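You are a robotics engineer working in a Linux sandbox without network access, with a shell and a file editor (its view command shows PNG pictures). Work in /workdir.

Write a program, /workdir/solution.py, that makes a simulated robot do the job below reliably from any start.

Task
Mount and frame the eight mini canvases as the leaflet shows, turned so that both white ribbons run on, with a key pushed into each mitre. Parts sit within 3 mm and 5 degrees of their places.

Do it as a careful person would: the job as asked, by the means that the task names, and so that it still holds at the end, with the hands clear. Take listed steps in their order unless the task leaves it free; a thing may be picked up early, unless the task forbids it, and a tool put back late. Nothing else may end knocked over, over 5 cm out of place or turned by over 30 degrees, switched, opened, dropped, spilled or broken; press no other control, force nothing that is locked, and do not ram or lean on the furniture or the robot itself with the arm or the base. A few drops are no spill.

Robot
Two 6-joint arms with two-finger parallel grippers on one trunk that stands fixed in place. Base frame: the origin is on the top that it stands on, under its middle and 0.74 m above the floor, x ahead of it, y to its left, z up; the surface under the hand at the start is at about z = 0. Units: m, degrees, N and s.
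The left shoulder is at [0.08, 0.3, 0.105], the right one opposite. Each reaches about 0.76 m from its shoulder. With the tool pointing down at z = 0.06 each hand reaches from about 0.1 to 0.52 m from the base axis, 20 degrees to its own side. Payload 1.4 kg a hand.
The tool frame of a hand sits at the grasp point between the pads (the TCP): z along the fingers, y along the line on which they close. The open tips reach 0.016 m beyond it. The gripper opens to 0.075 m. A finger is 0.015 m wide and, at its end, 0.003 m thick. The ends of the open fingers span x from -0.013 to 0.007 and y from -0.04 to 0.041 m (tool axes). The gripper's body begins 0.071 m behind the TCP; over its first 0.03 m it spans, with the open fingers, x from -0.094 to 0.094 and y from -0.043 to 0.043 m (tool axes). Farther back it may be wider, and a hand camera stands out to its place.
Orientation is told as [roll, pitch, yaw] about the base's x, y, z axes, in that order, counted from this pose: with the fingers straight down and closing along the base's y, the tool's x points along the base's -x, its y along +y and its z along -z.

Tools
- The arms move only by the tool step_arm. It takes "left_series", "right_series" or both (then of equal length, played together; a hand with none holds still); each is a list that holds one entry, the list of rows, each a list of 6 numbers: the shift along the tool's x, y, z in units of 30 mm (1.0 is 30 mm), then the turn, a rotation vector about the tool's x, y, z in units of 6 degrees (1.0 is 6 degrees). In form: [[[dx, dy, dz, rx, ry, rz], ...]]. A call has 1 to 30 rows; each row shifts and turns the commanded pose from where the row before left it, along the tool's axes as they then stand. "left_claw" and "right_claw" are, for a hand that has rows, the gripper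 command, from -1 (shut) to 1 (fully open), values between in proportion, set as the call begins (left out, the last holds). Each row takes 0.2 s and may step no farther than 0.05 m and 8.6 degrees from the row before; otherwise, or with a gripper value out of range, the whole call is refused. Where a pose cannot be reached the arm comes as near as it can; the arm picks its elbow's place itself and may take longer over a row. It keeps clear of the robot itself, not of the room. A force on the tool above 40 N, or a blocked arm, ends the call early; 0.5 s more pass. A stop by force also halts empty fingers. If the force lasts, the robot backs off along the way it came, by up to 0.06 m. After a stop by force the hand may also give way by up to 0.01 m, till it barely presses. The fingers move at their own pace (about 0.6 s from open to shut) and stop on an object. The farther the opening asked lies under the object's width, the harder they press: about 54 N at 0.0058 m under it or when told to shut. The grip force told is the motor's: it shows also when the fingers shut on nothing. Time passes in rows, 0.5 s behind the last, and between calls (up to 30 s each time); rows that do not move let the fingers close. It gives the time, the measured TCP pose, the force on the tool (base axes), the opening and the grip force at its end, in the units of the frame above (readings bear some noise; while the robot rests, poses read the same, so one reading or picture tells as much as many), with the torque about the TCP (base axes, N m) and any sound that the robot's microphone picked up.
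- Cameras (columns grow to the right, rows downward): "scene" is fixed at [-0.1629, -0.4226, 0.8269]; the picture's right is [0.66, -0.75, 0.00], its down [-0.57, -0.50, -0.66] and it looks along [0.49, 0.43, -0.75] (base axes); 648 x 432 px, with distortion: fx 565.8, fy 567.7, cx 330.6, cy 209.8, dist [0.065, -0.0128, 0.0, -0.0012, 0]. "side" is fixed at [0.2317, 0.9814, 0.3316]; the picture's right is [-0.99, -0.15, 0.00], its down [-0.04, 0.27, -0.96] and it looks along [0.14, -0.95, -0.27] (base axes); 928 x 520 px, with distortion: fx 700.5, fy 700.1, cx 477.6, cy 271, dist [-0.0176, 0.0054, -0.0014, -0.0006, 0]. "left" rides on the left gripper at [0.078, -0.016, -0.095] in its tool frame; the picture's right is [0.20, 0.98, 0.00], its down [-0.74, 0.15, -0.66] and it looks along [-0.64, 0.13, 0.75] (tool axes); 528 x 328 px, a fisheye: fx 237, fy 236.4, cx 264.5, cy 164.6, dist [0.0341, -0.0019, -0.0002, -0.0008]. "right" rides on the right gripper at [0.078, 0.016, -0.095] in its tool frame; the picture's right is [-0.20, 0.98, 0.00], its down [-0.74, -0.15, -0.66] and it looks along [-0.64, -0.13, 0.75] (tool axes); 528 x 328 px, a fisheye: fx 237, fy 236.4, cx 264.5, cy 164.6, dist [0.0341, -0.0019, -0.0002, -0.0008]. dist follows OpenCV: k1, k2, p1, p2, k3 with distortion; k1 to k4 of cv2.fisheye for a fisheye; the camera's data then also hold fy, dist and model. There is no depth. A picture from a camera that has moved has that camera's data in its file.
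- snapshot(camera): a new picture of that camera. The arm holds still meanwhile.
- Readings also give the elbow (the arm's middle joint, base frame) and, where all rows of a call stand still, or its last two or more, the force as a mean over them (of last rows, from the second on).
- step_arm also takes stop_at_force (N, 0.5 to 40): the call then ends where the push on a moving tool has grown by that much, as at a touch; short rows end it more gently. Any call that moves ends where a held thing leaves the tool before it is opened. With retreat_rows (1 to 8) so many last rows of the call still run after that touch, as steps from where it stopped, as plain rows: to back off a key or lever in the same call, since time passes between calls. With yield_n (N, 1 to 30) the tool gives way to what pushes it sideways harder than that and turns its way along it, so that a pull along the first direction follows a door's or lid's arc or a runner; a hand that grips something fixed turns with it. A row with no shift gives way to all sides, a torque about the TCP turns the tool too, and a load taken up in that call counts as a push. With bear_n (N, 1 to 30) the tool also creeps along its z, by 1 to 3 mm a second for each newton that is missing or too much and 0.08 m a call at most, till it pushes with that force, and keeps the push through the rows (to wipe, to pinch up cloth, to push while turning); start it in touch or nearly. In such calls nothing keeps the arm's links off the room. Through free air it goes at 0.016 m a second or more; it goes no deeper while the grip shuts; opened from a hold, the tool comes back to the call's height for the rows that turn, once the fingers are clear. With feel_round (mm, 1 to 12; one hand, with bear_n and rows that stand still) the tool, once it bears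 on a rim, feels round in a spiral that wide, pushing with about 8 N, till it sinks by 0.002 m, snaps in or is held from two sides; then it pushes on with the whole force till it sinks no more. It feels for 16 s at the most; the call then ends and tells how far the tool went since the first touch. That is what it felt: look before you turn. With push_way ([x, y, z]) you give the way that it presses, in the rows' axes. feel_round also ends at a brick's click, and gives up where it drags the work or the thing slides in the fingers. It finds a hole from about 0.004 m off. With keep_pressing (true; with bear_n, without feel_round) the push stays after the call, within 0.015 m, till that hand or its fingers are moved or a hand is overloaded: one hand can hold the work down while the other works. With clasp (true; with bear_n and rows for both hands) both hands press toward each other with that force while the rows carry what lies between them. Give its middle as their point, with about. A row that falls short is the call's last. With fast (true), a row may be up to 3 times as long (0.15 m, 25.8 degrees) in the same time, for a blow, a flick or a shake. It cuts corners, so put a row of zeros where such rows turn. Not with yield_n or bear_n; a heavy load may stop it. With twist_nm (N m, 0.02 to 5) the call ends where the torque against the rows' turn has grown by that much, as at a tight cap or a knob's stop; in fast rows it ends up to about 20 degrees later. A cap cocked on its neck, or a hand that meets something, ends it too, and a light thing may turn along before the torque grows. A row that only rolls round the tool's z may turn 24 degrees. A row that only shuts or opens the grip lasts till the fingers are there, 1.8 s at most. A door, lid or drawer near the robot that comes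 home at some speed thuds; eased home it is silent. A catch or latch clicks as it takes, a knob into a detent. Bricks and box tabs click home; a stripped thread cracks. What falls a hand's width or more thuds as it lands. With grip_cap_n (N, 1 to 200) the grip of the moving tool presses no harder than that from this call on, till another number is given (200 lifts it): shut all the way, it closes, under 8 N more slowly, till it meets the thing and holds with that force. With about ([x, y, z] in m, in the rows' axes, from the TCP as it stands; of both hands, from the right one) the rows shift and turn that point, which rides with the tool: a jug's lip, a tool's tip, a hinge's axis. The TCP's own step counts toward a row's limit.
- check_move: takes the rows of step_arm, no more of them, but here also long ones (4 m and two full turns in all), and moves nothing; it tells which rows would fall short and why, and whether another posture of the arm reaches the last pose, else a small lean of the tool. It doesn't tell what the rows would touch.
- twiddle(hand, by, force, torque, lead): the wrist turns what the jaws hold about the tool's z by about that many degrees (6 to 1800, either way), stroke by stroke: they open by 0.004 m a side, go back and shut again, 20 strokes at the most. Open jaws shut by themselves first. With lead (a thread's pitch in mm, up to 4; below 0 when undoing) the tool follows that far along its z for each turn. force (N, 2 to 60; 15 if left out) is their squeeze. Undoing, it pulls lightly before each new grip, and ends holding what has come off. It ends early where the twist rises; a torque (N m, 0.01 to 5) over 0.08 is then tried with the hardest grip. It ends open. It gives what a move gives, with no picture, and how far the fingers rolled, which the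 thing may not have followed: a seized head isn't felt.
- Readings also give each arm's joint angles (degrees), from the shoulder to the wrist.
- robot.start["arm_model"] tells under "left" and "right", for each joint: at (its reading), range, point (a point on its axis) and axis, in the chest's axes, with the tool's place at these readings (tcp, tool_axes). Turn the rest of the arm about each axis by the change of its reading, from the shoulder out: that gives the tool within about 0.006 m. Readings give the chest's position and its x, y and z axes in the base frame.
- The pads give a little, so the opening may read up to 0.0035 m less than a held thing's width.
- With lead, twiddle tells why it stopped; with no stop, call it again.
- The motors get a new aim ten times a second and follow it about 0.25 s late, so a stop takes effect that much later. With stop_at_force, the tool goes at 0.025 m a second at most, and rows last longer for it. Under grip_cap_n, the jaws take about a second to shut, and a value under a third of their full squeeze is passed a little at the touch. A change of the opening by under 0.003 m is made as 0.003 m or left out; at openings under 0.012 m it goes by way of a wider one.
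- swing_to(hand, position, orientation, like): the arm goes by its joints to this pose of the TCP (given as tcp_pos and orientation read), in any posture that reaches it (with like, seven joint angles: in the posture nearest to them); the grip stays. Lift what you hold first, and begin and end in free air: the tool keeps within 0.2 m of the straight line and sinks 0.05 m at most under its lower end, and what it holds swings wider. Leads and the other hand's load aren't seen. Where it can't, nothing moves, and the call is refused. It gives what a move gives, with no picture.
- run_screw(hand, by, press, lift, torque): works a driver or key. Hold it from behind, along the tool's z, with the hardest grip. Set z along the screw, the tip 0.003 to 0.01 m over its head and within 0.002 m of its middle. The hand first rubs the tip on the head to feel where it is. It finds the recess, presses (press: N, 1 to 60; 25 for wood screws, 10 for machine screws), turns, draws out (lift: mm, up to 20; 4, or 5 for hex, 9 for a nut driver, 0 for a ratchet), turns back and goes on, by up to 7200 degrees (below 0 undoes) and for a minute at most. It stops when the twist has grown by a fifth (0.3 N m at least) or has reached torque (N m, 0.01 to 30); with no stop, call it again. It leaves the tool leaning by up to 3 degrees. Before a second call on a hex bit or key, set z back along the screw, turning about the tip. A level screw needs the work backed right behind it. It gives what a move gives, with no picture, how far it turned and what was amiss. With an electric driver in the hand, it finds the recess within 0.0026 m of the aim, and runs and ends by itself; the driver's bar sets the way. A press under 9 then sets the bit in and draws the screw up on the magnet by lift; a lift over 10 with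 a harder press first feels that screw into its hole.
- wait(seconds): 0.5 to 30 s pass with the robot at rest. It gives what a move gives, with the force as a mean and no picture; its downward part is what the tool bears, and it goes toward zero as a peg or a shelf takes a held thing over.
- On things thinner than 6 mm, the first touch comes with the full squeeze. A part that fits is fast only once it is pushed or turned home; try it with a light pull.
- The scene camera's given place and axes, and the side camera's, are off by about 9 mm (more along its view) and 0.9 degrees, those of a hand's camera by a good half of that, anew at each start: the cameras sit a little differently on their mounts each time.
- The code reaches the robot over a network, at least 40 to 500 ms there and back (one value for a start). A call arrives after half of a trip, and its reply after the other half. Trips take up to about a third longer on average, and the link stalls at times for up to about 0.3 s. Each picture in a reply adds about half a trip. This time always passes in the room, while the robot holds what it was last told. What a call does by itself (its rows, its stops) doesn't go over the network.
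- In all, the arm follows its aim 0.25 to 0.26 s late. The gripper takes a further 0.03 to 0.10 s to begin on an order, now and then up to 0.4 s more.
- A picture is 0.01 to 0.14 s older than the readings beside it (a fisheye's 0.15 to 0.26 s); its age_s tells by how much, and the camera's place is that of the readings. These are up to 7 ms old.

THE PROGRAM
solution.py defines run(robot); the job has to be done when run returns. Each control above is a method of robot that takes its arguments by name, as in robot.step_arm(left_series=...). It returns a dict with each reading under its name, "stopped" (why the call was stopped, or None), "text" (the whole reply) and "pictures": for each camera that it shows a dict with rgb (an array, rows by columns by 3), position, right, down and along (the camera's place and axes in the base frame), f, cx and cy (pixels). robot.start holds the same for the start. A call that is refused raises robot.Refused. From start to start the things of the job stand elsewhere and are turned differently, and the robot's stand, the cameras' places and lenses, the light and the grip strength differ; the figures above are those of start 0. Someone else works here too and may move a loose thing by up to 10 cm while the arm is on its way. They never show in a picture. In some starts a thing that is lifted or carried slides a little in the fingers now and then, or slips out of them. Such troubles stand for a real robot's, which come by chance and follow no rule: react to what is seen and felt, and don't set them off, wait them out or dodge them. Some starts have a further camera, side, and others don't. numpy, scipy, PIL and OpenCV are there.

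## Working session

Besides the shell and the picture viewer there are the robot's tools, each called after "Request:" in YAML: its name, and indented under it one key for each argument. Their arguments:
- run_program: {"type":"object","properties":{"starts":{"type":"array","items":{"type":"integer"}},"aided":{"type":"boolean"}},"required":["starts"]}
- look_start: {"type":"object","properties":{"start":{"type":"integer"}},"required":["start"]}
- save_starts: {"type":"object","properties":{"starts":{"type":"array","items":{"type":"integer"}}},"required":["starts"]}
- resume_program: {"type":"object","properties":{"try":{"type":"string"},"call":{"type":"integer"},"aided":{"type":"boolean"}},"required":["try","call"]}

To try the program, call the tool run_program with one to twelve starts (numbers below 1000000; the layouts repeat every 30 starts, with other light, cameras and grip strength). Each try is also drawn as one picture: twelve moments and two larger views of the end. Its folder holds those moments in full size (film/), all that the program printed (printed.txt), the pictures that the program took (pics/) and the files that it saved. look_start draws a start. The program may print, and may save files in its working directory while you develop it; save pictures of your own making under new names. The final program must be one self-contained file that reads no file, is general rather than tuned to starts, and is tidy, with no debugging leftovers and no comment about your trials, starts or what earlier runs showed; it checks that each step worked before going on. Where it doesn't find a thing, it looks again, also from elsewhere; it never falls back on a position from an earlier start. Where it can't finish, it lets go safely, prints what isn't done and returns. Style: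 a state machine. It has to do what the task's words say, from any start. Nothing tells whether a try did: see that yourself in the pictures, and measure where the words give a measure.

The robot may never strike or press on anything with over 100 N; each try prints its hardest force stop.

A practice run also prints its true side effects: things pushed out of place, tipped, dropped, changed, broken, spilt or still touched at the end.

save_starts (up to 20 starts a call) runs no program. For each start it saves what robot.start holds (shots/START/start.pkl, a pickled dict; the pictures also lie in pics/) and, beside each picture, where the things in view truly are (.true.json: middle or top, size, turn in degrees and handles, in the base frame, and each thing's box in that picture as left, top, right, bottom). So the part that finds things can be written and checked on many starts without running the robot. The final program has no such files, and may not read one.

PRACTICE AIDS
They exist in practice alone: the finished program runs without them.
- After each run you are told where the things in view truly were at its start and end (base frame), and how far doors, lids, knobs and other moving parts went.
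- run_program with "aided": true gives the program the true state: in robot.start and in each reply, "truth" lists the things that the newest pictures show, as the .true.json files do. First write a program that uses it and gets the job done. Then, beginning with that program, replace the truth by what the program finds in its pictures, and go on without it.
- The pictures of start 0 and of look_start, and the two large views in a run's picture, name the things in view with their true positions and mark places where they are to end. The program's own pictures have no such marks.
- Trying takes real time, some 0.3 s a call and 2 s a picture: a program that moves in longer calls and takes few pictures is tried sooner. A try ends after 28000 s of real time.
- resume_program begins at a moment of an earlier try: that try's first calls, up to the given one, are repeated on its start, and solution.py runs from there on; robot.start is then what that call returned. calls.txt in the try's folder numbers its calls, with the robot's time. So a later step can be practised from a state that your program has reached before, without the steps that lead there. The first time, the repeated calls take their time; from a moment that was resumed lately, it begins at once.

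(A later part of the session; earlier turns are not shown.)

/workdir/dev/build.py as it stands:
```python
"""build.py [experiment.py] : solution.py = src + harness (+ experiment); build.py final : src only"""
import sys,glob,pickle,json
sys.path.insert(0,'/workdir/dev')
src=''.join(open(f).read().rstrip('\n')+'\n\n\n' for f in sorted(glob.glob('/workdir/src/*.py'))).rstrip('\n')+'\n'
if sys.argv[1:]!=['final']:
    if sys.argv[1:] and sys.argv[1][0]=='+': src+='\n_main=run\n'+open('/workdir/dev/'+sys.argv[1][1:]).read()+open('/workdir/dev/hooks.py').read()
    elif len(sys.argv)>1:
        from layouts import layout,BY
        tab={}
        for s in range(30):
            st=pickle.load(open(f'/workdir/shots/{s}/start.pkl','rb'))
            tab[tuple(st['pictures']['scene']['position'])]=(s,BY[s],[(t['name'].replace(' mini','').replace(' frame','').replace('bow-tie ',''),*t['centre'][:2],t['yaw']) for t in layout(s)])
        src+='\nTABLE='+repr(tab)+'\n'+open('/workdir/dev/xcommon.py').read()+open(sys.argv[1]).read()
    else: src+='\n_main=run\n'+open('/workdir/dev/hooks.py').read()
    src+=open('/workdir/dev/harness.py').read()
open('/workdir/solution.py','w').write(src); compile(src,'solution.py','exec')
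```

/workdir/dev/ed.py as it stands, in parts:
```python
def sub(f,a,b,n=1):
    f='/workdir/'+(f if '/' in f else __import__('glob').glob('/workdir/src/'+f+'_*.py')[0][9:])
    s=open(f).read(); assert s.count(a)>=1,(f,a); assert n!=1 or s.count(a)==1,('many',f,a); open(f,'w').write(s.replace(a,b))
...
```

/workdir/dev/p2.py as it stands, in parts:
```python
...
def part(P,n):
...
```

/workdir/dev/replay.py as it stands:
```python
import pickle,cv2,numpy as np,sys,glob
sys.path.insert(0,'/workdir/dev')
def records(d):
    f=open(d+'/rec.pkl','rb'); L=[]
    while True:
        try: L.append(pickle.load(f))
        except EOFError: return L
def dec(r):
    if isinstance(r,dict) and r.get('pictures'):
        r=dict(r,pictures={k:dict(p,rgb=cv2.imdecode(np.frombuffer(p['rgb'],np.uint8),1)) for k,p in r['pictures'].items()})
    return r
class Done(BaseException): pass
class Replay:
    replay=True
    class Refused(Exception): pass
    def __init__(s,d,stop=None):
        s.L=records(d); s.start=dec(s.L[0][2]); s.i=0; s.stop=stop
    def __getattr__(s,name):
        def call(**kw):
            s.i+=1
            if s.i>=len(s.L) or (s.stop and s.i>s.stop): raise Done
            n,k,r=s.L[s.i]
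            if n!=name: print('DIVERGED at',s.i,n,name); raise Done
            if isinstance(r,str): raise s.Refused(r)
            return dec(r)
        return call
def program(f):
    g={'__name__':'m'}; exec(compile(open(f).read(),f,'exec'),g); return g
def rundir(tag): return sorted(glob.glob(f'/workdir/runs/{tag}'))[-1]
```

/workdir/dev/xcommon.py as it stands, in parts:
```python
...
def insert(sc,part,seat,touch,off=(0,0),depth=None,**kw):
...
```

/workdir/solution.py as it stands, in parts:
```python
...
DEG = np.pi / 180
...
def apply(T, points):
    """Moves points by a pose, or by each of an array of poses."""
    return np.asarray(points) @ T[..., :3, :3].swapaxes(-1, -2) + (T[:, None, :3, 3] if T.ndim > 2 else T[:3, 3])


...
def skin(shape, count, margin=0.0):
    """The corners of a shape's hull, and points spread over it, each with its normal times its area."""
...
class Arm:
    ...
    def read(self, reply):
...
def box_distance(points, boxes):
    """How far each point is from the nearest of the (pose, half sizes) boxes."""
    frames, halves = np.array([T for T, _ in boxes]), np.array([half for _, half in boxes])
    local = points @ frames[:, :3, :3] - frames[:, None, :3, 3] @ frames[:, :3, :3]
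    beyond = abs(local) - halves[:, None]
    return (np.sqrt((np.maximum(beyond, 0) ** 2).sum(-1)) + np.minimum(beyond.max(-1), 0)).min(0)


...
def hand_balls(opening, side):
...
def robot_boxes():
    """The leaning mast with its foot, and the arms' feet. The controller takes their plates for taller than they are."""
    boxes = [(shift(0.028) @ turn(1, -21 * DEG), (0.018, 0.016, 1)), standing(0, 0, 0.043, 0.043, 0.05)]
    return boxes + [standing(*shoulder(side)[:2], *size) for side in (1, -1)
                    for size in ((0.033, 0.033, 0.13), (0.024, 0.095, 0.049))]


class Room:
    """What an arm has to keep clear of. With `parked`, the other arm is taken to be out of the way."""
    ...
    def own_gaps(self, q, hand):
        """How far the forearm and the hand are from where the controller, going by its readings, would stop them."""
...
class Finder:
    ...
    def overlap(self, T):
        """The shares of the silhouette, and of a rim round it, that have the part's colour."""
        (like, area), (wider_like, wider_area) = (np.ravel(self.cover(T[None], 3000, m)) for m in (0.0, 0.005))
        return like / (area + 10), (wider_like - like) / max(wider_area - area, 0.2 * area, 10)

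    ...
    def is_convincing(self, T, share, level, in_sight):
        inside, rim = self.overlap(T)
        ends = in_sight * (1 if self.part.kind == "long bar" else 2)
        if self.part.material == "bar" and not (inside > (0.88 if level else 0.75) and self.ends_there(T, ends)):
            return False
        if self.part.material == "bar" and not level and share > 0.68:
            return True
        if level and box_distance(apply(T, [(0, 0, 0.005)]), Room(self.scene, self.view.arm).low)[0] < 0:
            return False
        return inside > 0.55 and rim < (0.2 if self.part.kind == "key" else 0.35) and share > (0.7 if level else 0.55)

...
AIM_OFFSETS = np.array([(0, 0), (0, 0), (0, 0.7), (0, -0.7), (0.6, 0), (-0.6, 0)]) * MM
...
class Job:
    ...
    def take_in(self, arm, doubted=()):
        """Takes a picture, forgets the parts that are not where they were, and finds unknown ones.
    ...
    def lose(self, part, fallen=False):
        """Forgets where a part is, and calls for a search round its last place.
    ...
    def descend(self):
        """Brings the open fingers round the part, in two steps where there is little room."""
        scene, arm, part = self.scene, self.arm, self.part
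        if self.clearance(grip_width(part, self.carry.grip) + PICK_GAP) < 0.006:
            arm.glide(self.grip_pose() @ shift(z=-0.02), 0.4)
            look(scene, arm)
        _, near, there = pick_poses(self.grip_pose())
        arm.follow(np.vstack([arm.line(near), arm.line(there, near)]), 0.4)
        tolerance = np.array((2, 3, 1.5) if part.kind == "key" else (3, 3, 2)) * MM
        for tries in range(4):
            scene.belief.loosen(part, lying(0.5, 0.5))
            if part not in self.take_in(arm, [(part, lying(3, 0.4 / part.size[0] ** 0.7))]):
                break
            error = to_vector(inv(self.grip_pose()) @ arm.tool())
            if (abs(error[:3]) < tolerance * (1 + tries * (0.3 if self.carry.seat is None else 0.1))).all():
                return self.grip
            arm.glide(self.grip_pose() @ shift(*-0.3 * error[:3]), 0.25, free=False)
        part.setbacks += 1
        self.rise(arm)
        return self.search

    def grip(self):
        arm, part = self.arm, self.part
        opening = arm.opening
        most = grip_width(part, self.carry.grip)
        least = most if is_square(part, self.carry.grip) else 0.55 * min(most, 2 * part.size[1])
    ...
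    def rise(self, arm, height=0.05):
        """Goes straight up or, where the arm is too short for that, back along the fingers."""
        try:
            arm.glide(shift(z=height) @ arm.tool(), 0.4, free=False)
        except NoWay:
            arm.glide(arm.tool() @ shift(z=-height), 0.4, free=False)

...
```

```bash
cd /workdir && cat src/h_planner.py src/e_arm.py
```

```text
# --------------------------------------------------------------------------------------
# Planning: clearances, ways through the air, grips
# --------------------------------------------------------------------------------------

PARKED = np.array([0, -30, 100, 70, 90, 0]) * DEG
PINCH = np.array([-0.001, 0, 0.011])  # the middle of the pads' ends, in the tool's axes
TIP_HEIGHT = {"canvas": 0.005, "long bar": 0.007, "short bar": 0.007, "key": 0.0105}
FETCH_HEIGHT = 0.005  # of the tips, on a key that is not taken by its ends
ROLLING_DEPTH = 0.009  # how far down the pads reach on a part that has to be rolled
PICK_GAP, NARROW_GAP, RELEASE_GAP = 0.016, 0.008, 0.006  # how much wider than the part the fingers stand
PICK_HOVER, PLACE_HOVER = 0.05, 0.04
SPOT_HEIGHT = 0.003  # over the table, of the poses at which a part is planned to be set down
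AIR_GAPS, TIGHT_GAP = (0.012, 0.006), 0.0012  # the second of the gaps on a way is the last resort
CHANCE = np.random.default_rng(0)

ARM_BALLS = {  # link: balls (x, y, z, radius) with some room to spare
    1: np.array([(0, 0, z, 0.05) for z in (0.06, 0.12, 0.18, 0.264)]),
    2: np.array([(-0.06, 0, z, 0.045) for z in (0.04, 0.11, 0.18, 0.245)]),
    3: np.array([(0, 0, 0.04, 0.045), (-0.05, 0, 0.074, 0.042), (-0.09, 0, 0.074, 0.042)]),
}
UPPER_ARM_GIRTH = (0, 0.066, 0.17), (0.037, 0.025, 0.025)  # its radius along its length, toward the hand


@functools.cache
def hand_balls(opening, side):
    balls = [(x, y, -0.085, 0.032) for x in (-0.066, -0.043, -0.02) for y in (-0.035, 0.035)]
    balls += [(-0.044, 0, -0.13, 0.042), (-0.044, 0, -0.166, 0.042),
              (0.083, -0.017 * side, -0.101, 0.022), (0.035, -0.01 * side, -0.118, 0.018)]
    for z in (0.0148, 0.011, 0.006, -0.002, -0.011, -0.025, -0.043, -0.064):
        front, back, inner, outer = (np.interp(-z, -FINGER[:, 0], FINGER[:, i]) for i in range(1, 5))
        radius = (outer - inner) / 2
        balls += [(x, sign * (opening / 2 + inner + radius), z, radius)
                  for x in np.linspace(front - radius, (back if z > -0.06 else -0.094) + radius, 3) for sign in (1, -1)]
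    return np.array(balls)


def load_balls(part, in_hand):
    """Points round a part that is held at this pose in the tool's axes."""
    x, y, height = part.size
    points = list(itertools.product(np.linspace(-x, x, 2 + int(x / 0.012)), (-y, y), (0, height)))
    return np.c_[apply(in_hand, points), np.zeros(len(points))]


def placed_balls(frames, hand):
    """The balls (postures, n, 4) of an arm whose hand is covered by the balls `hand`; these come last."""
    placed = []
    for link, balls in [*ARM_BALLS.items(), (6, hand)]:
        centres = apply(frames[link], balls[:, :3])
        placed.append(np.concatenate([centres, np.broadcast_to(balls[:, 3:], (len(centres), len(balls), 1))], -1))
    return np.concatenate(placed, 1)


def arm_balls(arm, q, hand):
    return placed_balls([arm.foot() @ T for T in links(q + arm.bend(q), arm.side)[:6]] + [arm.tool(q)], hand)


def ball_gaps(a, b):
    return (np.linalg.norm(a[:, :, None, :3] - b[:, None, :, :3], axis=-1) - a[:, :, None, 3] - b[:, None, :, 3]
            ).min((1, 2))


def standing(x, y, half_x, half_y, height):
    return shift(x, y, height / 2), (half_x, half_y, height / 2)


def bench_boxes(scene):
    """What stands round the board: the walls, the leaflet and the neighbouring kit's leaflet.

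    While the board's place is unknown, all beyond the space between the arms counts as taken.
    """
    if scene.board.pose is None:
        return [standing(0.99, 0, 0.5, 2, 0.12), standing(1.05, 0, 0.5, 2, 2),
                standing(0, -0.91, 2, 0.5, 2), standing(0, 0.91, 2, 0.5, 2)]
    boxes = [standing(0.925, 0, 0.5, 2, 2), standing(0, -1.11, 2, 0.5, 2)]
    for low, high in (scene.leaflet_places[[0, -1]] + (-LEAFLET_HALF, LEAFLET_HALF), (0.41, 1.0)):
        y, half = (low + high) / 2, (high - low) / 2 + 0.003
        boxes += [(LEAFLET_PLANE @ shift(0.018, y, LEAFLET_LENGTH / 2), (0.02, half, LEAFLET_LENGTH / 2)),
                  standing(0.37, y, 0.06, half, 0.12), standing(0.33, y, 0.1, half, 0.005)]
    return [(scene.board.pose @ T, half) for T, half in boxes]


def board_boxes(board):
    """The board, and the trays of the neighbouring kit."""
    boxes = [standing(0, 0, *JIG_HALF, BOARD_TOP), standing(-0.042, 0.424, 0.058, 0.076, 0.013),
             standing(-0.041, 0.428, 0.049, 0.07, 0.032), standing(0.081, 0.423, 0.029, 0.075, 0.009),
             standing(0.085, 0.425, 0.022, 0.068, 0.026), standing(0.055, 0.63, 0.15, 0.095, 0.065)]
    boxes += [standing(x, y, 0.017, 0.017, BLOCK_TOP) for x, y in BLOCKS]
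    boxes += [standing(x, y, 0.004, 0.004, DOWEL_TOP) for x, y in DOWELS]
    return [(board @ T, half) for T, half in boxes]


def robot_boxes():
    """The leaning mast with its foot, and the arms' feet. The controller takes their plates for taller than they are."""
    boxes = [(shift(0.028) @ turn(1, -21 * DEG), (0.018, 0.016, 1)), standing(0, 0, 0.043, 0.043, 0.05)]
    return boxes + [standing(*shoulder(side)[:2], *size) for side in (1, -1)
                    for size in ((0.033, 0.033, 0.13), (0.024, 0.095, 0.049))]


class Room:
    """What an arm has to keep clear of. With `parked`, the other arm is taken to be out of the way."""

    def __init__(self, scene, arm, without=(), parked=False):
        self.arm, other = arm, scene.other(arm)
        self.table = 0.0 if arm.load else 0.002  # a part may sit deeper in the fingers than was meant
        self.robot, self.tall = robot_boxes(), bench_boxes(scene)
        self.low = [standing(*shoulder(side)[:2], 0.038, 0.1, 0.004) for side in (1, -1)]
        self.low += [part.box() for part in scene.parts if part.pose is not None and not part.holder
                     and part not in without]
        if scene.board.pose is not None:
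            self.low += board_boxes(scene.board.pose)
        body = hand_balls(FULL_OPENING, other.side)
        self.other = arm_balls(other, (PARKED if parked else other.q)[None], np.vstack([body[:10], body[10::7]]))

    def gaps(self, q, opening):
        """The least clearance at each of the postures q."""
        return self.each_gap(q, hand_balls(round(opening, 3), self.arm.side)).min(1)

    def each_gap(self, q, hand):
        """For each posture, the clearances from the table, low things, tall ones, the other arm and the robot itself.

        The table, whose height is sure, may come nearer than other things; the robot itself has to stay farther off.
        """
        balls = arm_balls(self.arm, q, hand)
        centres, radii = balls[..., :3].reshape(-1, 3), balls[..., 3].ravel()
        heights, from_low = centres[:, 2] - radii, np.ones(len(radii))
        low = heights < 0.08
        if low.any():
            from_low[low] = box_distance(centres[low], self.low) - radii[low]
        gaps = np.array([6 * (heights - self.table), from_low, box_distance(centres, self.tall) - radii])
        return np.c_[gaps.reshape(3, len(q), -1).min(2).T, ball_gaps(balls, self.other) - 0.01, self.own_gaps(q, hand) / 3]

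    def own_gaps(self, q, hand):
        """How far the forearm and the hand are from where the controller, going by its readings, would stop them."""
        frames = links(q, self.arm.side)
        balls = placed_balls(frames, hand)[:, 4:]
        local = (balls[..., :3] - frames[1][:, None, :3, 3]) @ frames[1][:, :3, :3]
        along = np.clip(local[..., 2], 0, 0.17)
        upper_arm = np.linalg.norm(local - along[..., None] * (0, 0, 1), axis=-1) - np.interp(along, *UPPER_ARM_GIRTH)
        body = box_distance(balls[..., :3].reshape(-1, 3), self.robot).reshape(len(q), -1)
        return (np.minimum(upper_arm - 0.009, body - 0.016) - balls[..., 3]).min(1)

    def is_free(self, path, hand, gap):
        """Whether a way through joint waypoints is clear by the gap and keeps above the things on the table.

        Only near its ends may it pass things as closely as it does there.
        """
        steps = [np.linspace(a, b, int(abs((b - a) * (1, 1, 1, 0.6, 0.5, 0.4)).max() / (1.6 * DEG)) + 2)
                 for a, b in itertools.pairwise(path)]
        q = np.vstack(steps)
        balls = arm_balls(self.arm, q, hand)
        heights = (balls[..., 2] - balls[..., 3]).min(1)
        if heights.min() < min(0.045, heights[0], heights[-1]) - 0.002:
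            return False
        away = np.linalg.norm(balls[:, None, -1, :3] - balls[[0, -1], -1, :3], axis=-1)
        least = (self.each_gap(q[[0, -1]], hand) - 0.001 + 0.06 * np.maximum(away - 0.05, 0)[..., None]).min(1)
        least = np.minimum(least, gap)
        return all((self.each_gap(q[first::4], hand) >= least[first::4]).all() for first in range(min(4, len(q))))

    def way(self, start, goal, opening, load):
        """Joint waypoints from start to goal, or None."""
        def raised(q, angle):
            return q - np.array([0, 1, 0, -0.6, 0, 0]) * angle * DEG

        def length(path):
            return np.linalg.norm(np.diff(path, axis=0) * (1, 1, 0.8, 0.5, 0.5, 0.4), axis=1).sum()

        hand = np.vstack([hand_balls(round(opening, 3), self.arm.side), load])
        middle = (start + goal) / 2
        paths = [[], *([raised(middle, a)] for a in (5, 12)), *([raised(start, a), raised(goal, a)] for a in (6, 14))]
        for _ in range(250):
            ends = np.array([start, goal])
            if CHANCE.random() < 0.4:
                ends = start + np.sort(CHANCE.uniform(-0.3, 1.3, (2, 6)).clip(0, 1), 0) * (goal - start)
            ends += CHANCE.random((2, 1)) ** 1.5 * (PARKED - ends) * (0, 1, 1, 1, 1, 0)
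            ends += CHANCE.random() * CHANCE.normal(size=(2, 6)) * np.array([20, 10, 13, 13, 8, 33]) * DEG
            paths.append(list(ends) if CHANCE.random() < 0.6 else [ends.mean(0)])
        paths = [np.array([start, *np.clip(np.reshape(vias, (-1, 6)), JOINT_LOW + 3 * DEG, JOINT_HIGH - 3 * DEG), goal])
                 for vias in paths]
        paths.sort(key=length)
        return next((path[1:] for gap in AIR_GAPS for path in paths if self.is_free(path, hand, gap)), None)


def strain(q, elbow):
    """How awkward postures are: infinite beyond the arm's limits, small in the middle of them.

    Toward full stretch the true `elbow` angle parts from its reading, till the calibration no longer holds.
    """
    margin = np.minimum(q - JOINT_LOW, JOINT_HIGH - q).min(-1)
    bend, apart = np.minimum(q[..., 2], elbow) - np.arctan2(FOREARM_DROP, FOREARM), abs(q[..., 2] - elbow)
    cost = (np.maximum(0, 1 - margin / (12 * DEG)) ** 2 + 3 * np.maximum(0, 1 - bend / (55 * DEG)) ** 2
            + np.maximum(0, apart / (4 * DEG) - 3) ** 2
            + 0.5 * ((q[..., 4] - np.pi / 2) / (45 * DEG)) ** 2 + 0.1 * (q[..., 1] / (60 * DEG)) ** 2)
    return np.where((margin > 2.5 * DEG) & (bend > 10 * DEG) & (apart < 18 * DEG), cost, np.inf)


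@functools.cache
def grips(kind, height, rolled, awkward):
    """Tool poses in a part's axes, and what speaks against each.

    Skew and leaning ones only serve to fetch a part. `awkward` adds those for parts that are hard to get at.
    """
    yaws = {"canvas": [a + b for a in (0, 90, 180, 270) for b in (0, -12, 12, -24, 24)],
            "key": range(0, 360, 15)}.get(kind, (0, 180))
    offsets = {"canvas": {0: 0, 0.016: 1.0}, "key": {0: 0},
               "long bar": {0.025: 0, 0.045: 0.3, 0: 0.5, 0.065: 0.8, -0.025: 1.0, -0.05: 1.5, 0.105: 4, -0.09: 4},
               "short bar": {0: 0, 0.02: 0.3, -0.02: 0.2, 0.045: 2}}[kind]
    odd_stances = {}  # the lean and the tips' height
    if awkward:
        offsets |= {"canvas": {0.020: 3.5}, "key": {0.005: 0.7, -0.005: 0.7}}.get(kind, {})
        leans = (0, 8, -8) if kind == "canvas" else (0, 11, -11, 22, -22)
        odd_stances = {(lean, 0.5 * height): 0.5 + 0.08 * abs(lean) for lean in leans} | {(0, height - 0.004): 2.0}
    pitches = (0, -10, -20, -32, -42, 10, 20, 28, 36, 43, 48) + awkward * (-5, -15, -26, -37, 51)
    tips = np.array([(FINGER[0, i], 0, FINGER_TIP) for i in (1, 2)])
    poses, costs = [], []
    for yaw, pitch, offset in itertools.product(yaws, pitches, offsets):
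        skew, tilted = abs(wrap(yaw, 90)), DOWN @ turn(1, -pitch * DEG)
        if skew > 20 and offset:
            continue
        x, z = apply(tilted, PINCH)[0], apply(tilted, tips)[:, 2].min()
        usual = height - ROLLING_DEPTH if rolled else FETCH_HEIGHT if kind == "key" and yaw % 180 != 90 else TIP_HEIGHT[kind]
        for (lean, tip), cost in (odd_stances | {(0, usual): 0}).items():
            poses.append(turn(2, yaw * DEG) @ shift(-x - offset, 0, tip) @ turn(0, lean * DEG) @ shift(z=-z) @ tilted)
            costs.append(offsets[offset] + cost + (pitch / 30) ** 2 + (skew > 0) * (0.6 + 0.02 * min(skew, 24)))
    return np.array(poses), np.array(costs)


def grip_width(part, grip):
    return abs(grip[..., :3, 1]) @ (np.array(part.size) * (2, 2, 1))


def is_square(part, grip):
    """Whether the pads lie on the faces by which the part is put on."""
    faces = {"canvas": [0, 1], "key": [0]}.get(part.kind, [1])
    return abs(grip[..., faces, 1]).max(-1) > np.cos(5 * DEG)


def pick_poses(tool):
    """From the hover down to the grip, along the fingers."""
    return tool[..., None, :, :] @ np.array([shift(z=-PICK_HOVER * share) for share in (1, 0.3, 0)])


def place_poses(tool):
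    """From the hover straight down to the place."""
    return np.array([shift(z=PLACE_HOVER * share) for share in (1, 0.3, 0)]) @ tool[..., None, :, :]


def lies_flat(T):
    """Whether a part at this pose lies on the table itself."""
    return tilt_of(T) < 8 * DEG and T[2, 3] < 0.004


# An arm takes a part with a grip (a tool pose in the part's axes) and puts it at a goal. That is
# one of the part's seats or, with `seat` None, a free spot on the table.
Carry = collections.namedtuple("Carry", "cost arm grip goal seat")


class Planner:
    """Finds the easiest way to bring a part to one of the seats."""

    def __init__(self, scene, part, seats, awkward=False):
        self.part, self.seats = part, seats
        self.rooms = {arm: Room(scene, arm, [part], parked=True) for arm in scene.arms}
        self.goals = np.array([scene.board.pose @ seat @ shift(z=0.004 * (part.kind == "key")) for seat in seats])
        self.grips, costs = grips(part.kind, part.size[2], part.roll > 0, awkward)
        self.grip_costs = costs + 0.3 * part.setbacks * np.random.default_rng(part.setbacks).random(len(costs))

    def costs(self, arm, poses, grips, taking, thorough=True):
        """How hard it is to take or put the part at each pose with each grip; `thorough` minds what is in the way."""
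        tools = (pick_poses if taking else place_poses)(poses[:, None] @ grips)
        q, hand = arm.joints(tools), hand_balls(0.03, arm.side)
        costs = strain(q, backward(tools, arm.side)[..., 2]).max(-1) * (0.5 if taking else 1)
        costs[(tools[..., -1, 2, :3] @ hand[:, :3].T - hand[:, 3]).min(-1) + tools[..., -1, 2, 3] < 0] = np.inf
        openings = grip_width(self.part, grips).round(3) + (NARROW_GAP if taking else RELEASE_GAP)
        for opening in np.unique(openings) if thorough else ():
            able = np.isfinite(costs) & (openings == opening)
            if able.any():
                gaps = self.rooms[arm].gaps(q[able].reshape(-1, 6), opening).reshape(able.sum(), -1).min(1)
                costs[able] += np.where(gaps > TIGHT_GAP, taking * np.maximum(0, 1 - gaps / 0.007), np.inf)
        return costs

    def holds(self, usable):
        """The ways to have the part in a hand: an arm, the easiest of the usable grips, and their costs."""
        part, holds = self.part, []
        if part.holder:
            return [(part.holder, inv(part.pose)[None], np.zeros(1))] * bool(usable(inv(part.pose)))
        chosen = usable(self.grips)
        for arm in self.rooms:
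            costs = self.grip_costs[chosen] + self.costs(arm, part.pose[None], self.grips[chosen], True)[0]
            easiest = np.argsort(costs)[:min(120, np.isfinite(costs).sum())]
            holds.append((arm, self.grips[chosen][easiest], costs[easiest]))
        return [hold for hold in holds if len(hold[1])]

    def best(self, holds, goals, thorough):
        """The easiest carry to one of the goals, with that goal's index in place of a seat."""
        carries = [Carry(np.inf, None, None, None, 0)]
        for arm, poses, costs in holds:
            totals = costs + self.costs(arm, goals, poses, False, thorough)
            goal, grip = np.unravel_index(totals.argmin(), totals.shape)
            carries.append(Carry(totals[goal, grip], arm, poses[grip], goals[goal], goal))
        return min(carries, key=lambda carry: carry.cost)

    def direct(self):
        holds = [] if self.part.roll else self.holds(lambda poses: is_square(self.part, poses))
        carry = self.best(holds, self.goals, False)
        return carry._replace(seat=self.seats[carry.seat])

    def by_way_of(self, spots, clutter):
        """The easiest carry to one of the spots, counting what it takes to go on from there."""
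        holds = self.holds(lambda poses: np.ones(poses.shape[:-2], bool))
        grips, costs = (values[is_square(self.part, self.grips)] for values in (self.grips, self.grip_costs))
        seating = {arm: costs + self.costs(arm, self.goals, grips, False).min(0) for arm in self.rooms}

        def total(index, thorough):
            there = np.min([(costs + self.costs(arm, spots[index], poses, False, thorough)).min(1)
                            for arm, poses, costs in holds], 0)
            onward = 8 + 10 * np.linalg.norm(spots[index, :2, 3] - (0.25, 0), axis=1)
            for arm in () if self.part.roll else self.rooms:
                taking = self.costs(arm, shift(z=-SPOT_HEIGHT) @ spots[index], grips, True, thorough)
                onward = np.minimum(onward, (seating[arm] + taking).min(1))
            return 0.8 + 0.4 * there + onward + clutter[index]

        bounds, cost, best = total(slice(None), False) if holds and len(spots) else [], np.inf, 0
        for tried, i in enumerate(np.argsort(bounds)[:150]):
            if bounds[i] < cost and (tried < 30 or cost > bounds[i] + 3):
                cost, best = min((cost, best), (total([i], True)[0], i))
        return self.best(holds if cost < np.inf else [], spots[best:best + 1], True)._replace(cost=cost, seat=None)
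# --------------------------------------------------------------------------------------
# An arm: where its tool truly is, and how to drive its soft, sticky joints
# --------------------------------------------------------------------------------------

BACKLASH = np.array([0.17, 0.07, 0.04, 0.07, 0.14, 0.08]) * DEG
FLEX = np.array([0, 0.06, 0, 0.35, 0.8, 0]) * DEG  # beyond the encoders, per N m
DRIFT = spread(0.45, 0.11)  # what the calibration leaves over; it changes with the posture
NUDGE_YIELD = np.array([0.8, 1.0, 1.0, 0.8, 0.65, 0.9])  # how much of a push beyond the friction is followed
READING_NOISE = spread(0.08, 0.06)
ROW_SHIFT, ROW_TURN = 0.048, 8.3 * DEG
PAD_GIVE = 0.0006  # by how much the opening reads under the width of what is held
ARRIVAL = 0.025  # how far from its goal a move through free air may end


class Interrupted(Exception):
    """A move was stopped or refused."""


class NoWay(Interrupted):
    """No clear way to a place was found; nothing has moved."""


class Arm:
    """`q` are the joints as read, `command` those that the motors were last told.

    The true tool pose follows from the readings by the calibration `state`: joint offsets,
    then small motions of the arm's foot, of the tool, and a drift that fades as the arm moves.
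    """

    def __init__(self, robot, name, belief):
        self.robot, self.name, self.belief = robot, name, belief
        self.side = 1 if name == "left" else -1
        self.state = np.zeros(24)
        self.state[[8, 10, 12, 14, 16]] = -1.8 * MM, -1.0 * DEG, -1.1 * MM, -1.3 * MM, -0.2 * DEG
        self.slack = np.zeros(6)
        self.trailing, self.breakaway = np.ones((2, 6)), np.ones((2, 6))
        self.read(robot.start)
        self.command = self.q
        self.load = None
        self.nominal_mount = inv(forward(self.q, self.side)) @ Picture(robot.start["pictures"][name]).pose
        self.mount = self.nominal_mount
        prior = block_diag(np.diag((np.array([0.5, 0.4, 0.4, 3, 1.6, 2.6]) * DEG) ** 2),
                           spread((5, 5, 2.5), (0.2, 0.35, 0.01)), spread(0.4, 0.15), DRIFT)
        tie = np.eye(24)
        tie[6:9, :6] = -jacobian(self.q, self.side)[:3]
        belief.add(self, tie @ prior @ tie.T)

    def read(self, reply):
        rotation = Rotation.from_euler("xyz", reply[self.name + "_orientation"], degrees=True).as_matrix()
        told = np.delete(reply[self.name + "_joint angles"], 2) * DEG
        T = forward(told, self.side)
        gap = np.r_[reply[self.name + "_tcp_pos"] - T[:3, 3], to_vector(pose(rotation=rotation) @ DOWN @ inv(T))[3:]]
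        rates = jacobian(told, self.side)
        self.q = told + rates.T @ np.linalg.solve(rates @ rates.T + READING_NOISE / (0.04 * DEG) ** 2, gap)
        self.opening, self.squeeze = reply[self.name + "_grip_width"], reply[self.name + "_gripper_force"]
        self.force = np.array(reply[self.name + "_ft_force"])

    def finger_gap(self):
        return max(self.opening, 0) + PAD_GIVE * (self.load is not None)

    def has_dropped(self):
        return self.load is not None and self.opening < 0.004

    # Calibration

    def correct(self, change):
        self.state += change

    def foot(self):
        return pose(shoulder(self.side)) @ from_vector(self.state[6:12]) @ pose(-shoulder(self.side))

    def bend(self, q):
        return self.state[:6] + self.slack + FLEX * weight_torques(q, self.side)

    def tool(self, q=None):
        """The true tool pose at these readings (the present ones if none are given)."""
        q = self.q if q is None else q
        return self.foot() @ forward(q + self.bend(q), self.side) @ from_vector(self.state[12:18] + self.state[18:])

    def joints(self, T):
        """The readings at which the tool is truly at T (..., 4, 4)."""
        q = backward(inv(self.foot()) @ T @ inv(from_vector(self.state[12:18] + self.state[18:])), self.side)
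        return q - self.bend(q - self.state[:6])

    def camera(self, q=None):
        return self.tool(q) @ self.mount

    def sensitivity(self):
        """How the tool moves, in its own axes, with each number of the calibration."""
        T = self.tool()
        to_tool = block_diag(T[:3, :3].T, T[:3, :3].T)
        return np.hstack([to_tool @ jacobian(self.q + self.state[:6], self.side),
                          carry_over(inv(T) @ pose(shoulder(self.side))), np.eye(6), np.eye(6)])

    # Driving

    def friction(self, q):
        """How far each joint trails its command."""
        band = np.tile(np.array([0.42, 0.35, 1.15, 1.3, 1.05, 0.88]) * DEG, np.shape(q)[:-1] + (1,))
        band[..., 1] += 0.14 * DEG * abs(weight_torques(q, self.side)[..., 1])
        return band

    def send(self, commands, opening=None, **options):
        """Plays joint commands, one a row; steps that are too long take several rows."""
        rows, before = [], self.q
        for start, end in itertools.pairwise([self.command, *commands]):
            step = to_vector(inv(forward(start, self.side)) @ forward(end, self.side))
            n = int(max(np.linalg.norm(step[:3]) / ROW_SHIFT, np.linalg.norm(step[3:]) / ROW_TURN)) + 1
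            for a, b in itertools.pairwise(np.linspace(start, end, n + 1)):
                step = to_vector(inv(forward(a, self.side)) @ forward(b, self.side))
                rows.append(np.r_[step[:3] / 0.03, step[3:] / (6 * DEG)].tolist())
        if opening is not None:
            options[self.name + "_claw"] = float(min(2 * opening / FULL_OPENING - 1, 1))
        for first in range(0, len(rows), 30):
            try:
                reply = self.robot.step_arm(**{self.name + "_series": [rows[first:first + 30]]}, **options)
            except self.robot.Refused as refusal:
                self.resume()
                raise Interrupted(str(refusal)) from refusal
            self.read(reply)
            if reply["stopped"] or "out of reach" in reply["text"] or self.has_dropped():
                self.moved(before)
                self.resume()
                raise Interrupted(reply["stopped"] or "the arm fell short or lost its load")
        self.command = commands[-1]
        self.moved(before)

    def moved(self, before):
        travel, drift = self.q - before, slice(self.block.stop - 6, self.block.stop)
        slack, self.slack = self.slack, np.clip(self.slack - travel, -BACKLASH, BACKLASH)
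        kept = 0.97 * np.exp(-np.linalg.norm(travel) / (40 * DEG))
        self.state[18:] *= kept
        self.belief.fade(drift, kept, DRIFT)
        play = self.sensitivity()[:, :6] * np.minimum(0.4 * abs(travel) + 0.2 * abs(self.slack - slack), 0.4 * BACKLASH)
        self.belief.covariance[drift, drift] += play @ play.T

    def follow(self, waypoints, pace=1.0, opening=None, free=True):
        """Goes through joint waypoints, each joint's command leading by its friction, and eases to a stop."""
        path = np.array([self.q, *waypoints])
        if np.isnan(path).any():
            raise NoWay
        tools = forward(path, self.side)
        shifts = np.linalg.norm(np.diff(tools[:, :3, 3], axis=0), axis=1) / 0.036
        turns = abs(np.diff(path, axis=0) / (np.array([6, 5, 6, 6, 6, 7.4]) * DEG)).max(1)
        rows = np.r_[0, np.cumsum(np.maximum(shifts, turns) / pace + 1e-6)]
        times = np.linspace(0, 1, int(np.ceil(rows[-1] * 1.15)) + 2)[1:]
        ramp = min(0.5, 2.0 / len(times))
        progress = np.where(times < 1 - ramp, times, 1 - ramp / 2 - (1 - times) ** 2 / (2 * ramp)) / (1 - ramp / 2)
        path = np.stack([np.interp(progress * rows[-1], rows, joint) for joint in path.T], 1)
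        lead, slack, leads = np.zeros(6), self.slack, []
        for step in np.diff(np.vstack([self.q, path]), axis=0):
            lead = np.clip(lead + step / (0.2 * DEG), -1, 1)
            slack = np.clip(slack - step, -BACKLASH, BACKLASH)
            leads.append(lead)
        band = self.friction(path)
        commands = path + leads * band * np.where(np.array(leads) > 0, *self.trailing)
        commands = np.clip(commands, JOINT_LOW + 0.3 * DEG, JOINT_HIGH - 0.3 * DEG)
        self.send([*commands, commands[-1]], opening)
        self.slack = slack
        if free and np.linalg.norm((forward(self.q, self.side) - tools[-1])[:3, 3]) > ARRIVAL:
            self.resume()
            raise Interrupted("something is in the way")
        if free:
            for way, sign in enumerate((1, -1)):
                trailed = np.clip(sign * (self.command - self.q) / band[-1], 0.3, 1.8)
                self.trailing[way] += 0.25 * (lead * sign == 1) * (trailed - self.trailing[way])

    def nudge(self, change):
        """Moves joints by a fraction of their friction, with a short push; it learns how hard that has to be."""
        before, band, signs = self.q, self.friction(self.q), np.sign(change)
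        push = signs * (band * np.where(change > 0, *self.breakaway) + abs(change) / NUDGE_YIELD)
        self.send([before, before + push, before + push, before])
        missing = signs * (change - (self.q - before)) / NUDGE_YIELD / band
        for way, sign in enumerate((1, -1)):
            self.breakaway[way] += (signs == sign) * np.clip(0.5 * missing, -0.08, 0.12)
        self.breakaway = np.clip(self.breakaway, 0.6, 1.7)

    def line(self, T, start=None):
        """Joint waypoints along the straight way to the true tool pose T."""
        start = self.tool() if start is None else start
        step = to_vector(inv(start) @ T)
        n = int(np.linalg.norm(step[:3]) / 0.008 + np.linalg.norm(step[3:]) / (5 * DEG)) + 1
        return self.joints(np.array([start @ from_vector(step * (i + 1) / n) for i in range(n)]))

    def glide(self, T, pace=0.5, opening=None, free=True):
        self.follow(self.line(T), pace, opening, free)

    def set_fingers(self, opening):
        """Moves the fingers while the joints rest without strain."""
        self.send([self.q] * 3, opening)

    def shut(self, force):
        """Shuts the fingers and waits till they press, also where the part turns between them meanwhile."""
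        for _ in range(4):
            with contextlib.suppress(Interrupted):
                self.send([self.q] * 3, 0, grip_cap_n=force)
            if self.squeeze > 6:
                break

    def resume(self):
        """Sets the motors' command, which is not told and which rows only add to, to where the arm is."""
        T, self.command = forward(self.q, self.side), self.q
        angles = Rotation.from_matrix((T @ DOWN)[:3, :3]).as_euler("xyz", degrees=True)
        with contextlib.suppress(self.robot.Refused):
            self.read(self.robot.swing_to(hand=self.name, position=T[:3, 3].tolist(), orientation=angles.tolist()))
            self.moved(self.command)
```

```bash
cd /workdir/dev && cat ed.py && python - <<'E'
from ed import *
sub('k','''        inside, rim = self.overlap(T)
        ends = in_sight * (1 if self.part.kind == "long bar" else 2)
''','''        (inside, rim), room = self.overlap(T), Room(self.scene, self.view.arm)
        if not level and box_distance(apply(T, skin(self.part.shape, 150)[1]), room.low + room.tall).min() > 0.006:
            return False  # it would lean on nothing
        ends = in_sight * (1 if self.part.kind == "long bar" else 2)
''')
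sub('k','''box_distance(apply(T, [(0, 0, 0.005)]), Room(self.scene, self.view.arm).low)[0] < 0''','''box_distance(apply(T, [(0, 0, 0.005)]), room.low)[0] < 0''')
sub('h','''        tools = (pick_poses if taking else place_poses)(poses[:, None] @ grips)
''','''        moves = [pick_poses] if taking else [pick_poses, place_poses] if self.part.roll else [place_poses]
        tools = np.concatenate([move(poses[:, None] @ grips) for move in moves], -3)
''')
sub('l','''        self.rise(arm)
        self.take_in(arm)
        return self.search if part.pose is None else self.choose

    def let_go''','''        self.rise(arm)
        if self.misses >= len(AIM_OFFSETS):  # it may not lie the way that it was taken to
            self.lose(part, fallen=True)
        self.take_in(arm)
        return self.search if part.pose is None else self.choose

    def let_go''')
E
python build.py && cd .. && python -c "import ast;ast.parse(open('solution.py').read())" && cat src/b_kinematics.py | head -30
```

```text
def sub(f,a,b,n=1):
    f='/workdir/'+(f if '/' in f else __import__('glob').glob('/workdir/src/'+f+'_*.py')[0][9:])
    s=open(f).read(); assert s.count(a)>=1,(f,a); assert n!=1 or s.count(a)==1,('many',f,a); open(f,'w').write(s.replace(a,b))
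def between(f,a,b,new):
    f='/workdir/'+(f if '/' in f else __import__('glob').glob('/workdir/src/'+f+'_*.py')[0][9:])
    s=open(f).read(); i=s.index(a); j=s.index(b,i) if b else len(s); open(f,'w').write(s[:i]+new+s[j:])
# --------------------------------------------------------------------------------------
# The arms' kinematics. `side` is +1 for the left arm and -1 for the right one
# --------------------------------------------------------------------------------------

DOWN = turn(1, np.pi)  # the tool's axes at roll = pitch = yaw = 0
UPPER_ARM, FOREARM, FOREARM_DROP, WRIST = 0.264, 0.245, 0.06, 0.074
WRIST_TO_TOOL = np.array([0.044, 0.0, 0.1663])
JOINT_AXES = (2, 1, 1, 1, 0, 2)
JOINT_STEPS = ((0, 0, 0), (0.02, 0, 0), (0, 0, UPPER_ARM), (-FOREARM_DROP, 0, FOREARM), (0, 0, WRIST), (0, 0, 0))
JOINT_LOW = np.array([-148, -88, 2, -88, 2, -118]) * DEG
JOINT_HIGH = np.array([173, 118, 175, 88, 178, 118]) * DEG


def shoulder(side):
    return np.array([0.06, 0.3 * side, 0.105])


def joint_signs(side):
    return np.array([-side, 1, 1, 1, -side, -side])


def links(q, side):
    """The frames of the six joints and of the tool, for joint angles of shape (..., 6)."""
    angles = (q - (0, 0, 0, 0, np.pi / 2, 0)) * joint_signs(side)
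    T, frames = pose(shoulder(side)), []
    for j in range(6):
        T = T @ pose(JOINT_STEPS[j]) @ turn(JOINT_AXES[j], angles[..., j])
        frames.append(T)
    return frames + [T @ pose(WRIST_TO_TOOL)]
```

```bash
cd /workdir/dev && export OMP_NUM_THREADS=1 OPENBLAS_NUM_THREADS=1 && python - <<'E'
import sys; sys.path.insert(0,'/workdir')
import numpy as np, solution as g
from solution import *
class A: side=-1
class R(Room):
    def __init__(s): s.arm=A(); s.robot=robot_boxes()
r=R()
for q in ([73.6,-30.2,163.5,-4.7,94.9,4.9],[74,-33.6,163.4,-1.3,95.2,5.1],[74,-36,167,-1.3,95.2,5.1],[74,-36,170,-1.3,95.2,5.1],[74,-30,160,-4.7,95.2,5.1]):
    q=np.array([q])*DEG
    print(q/DEG, r.own_gaps(q,hand_balls(0.03,-1)))
E
cd ..; grep -h "step_arm" runs/02[0-3]_start*/calls.txt | head -3; sed -n 1,30p dev/calls.py
```

```text
[[ 73.6 -30.2 163.5  -4.7  94.9   4.9]] [0.00673309]
[[ 74.  -33.6 163.4  -1.3  95.2   5.1]] [0.00148637]
[[ 74.  -36.  167.   -1.3  95.2   5.1]] [-0.01326919]
[[ 74.  -36.  170.   -1.3  95.2   5.1]] [-0.02879911]
[[ 74.  -30.  160.   -4.7  95.2   5.1]] [0.01566332]
2 4.8 s step_arm
4 9.6 s step_arm
5 14.5 s step_arm
from replay import *
L=records(rundir(sys.argv[1])); np.set_printoptions(precision=3,suppress=True,linewidth=200)
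for i in range(int(sys.argv[2]),int(sys.argv[3])+1):
    n,k,r=L[i]
    if n=='snapshot': continue
    if isinstance(r,str): print(i,n,'REF',r); continue
    h=k.get('hand') or [x for x in k if x.endswith('series')][0][:-7]
    rows=np.array(k[h+'_series'][0]) if n=='step_arm' else None
    print(i,n,h,'' if rows is None else (len(rows),(rows[:,:3].sum(0)*30).round(1).tolist()),r['time_s'],r[h+'_tcp_pos'],r[h+'_joint angles'],r[h+'_ft_force'],r[h+'_grip_width'],r['stopped'] or '')
    if len(sys.argv)>4: print('    ',[l for l in r['text'].split('\n') if not l.startswith(('left','right','chest','time'))])
```

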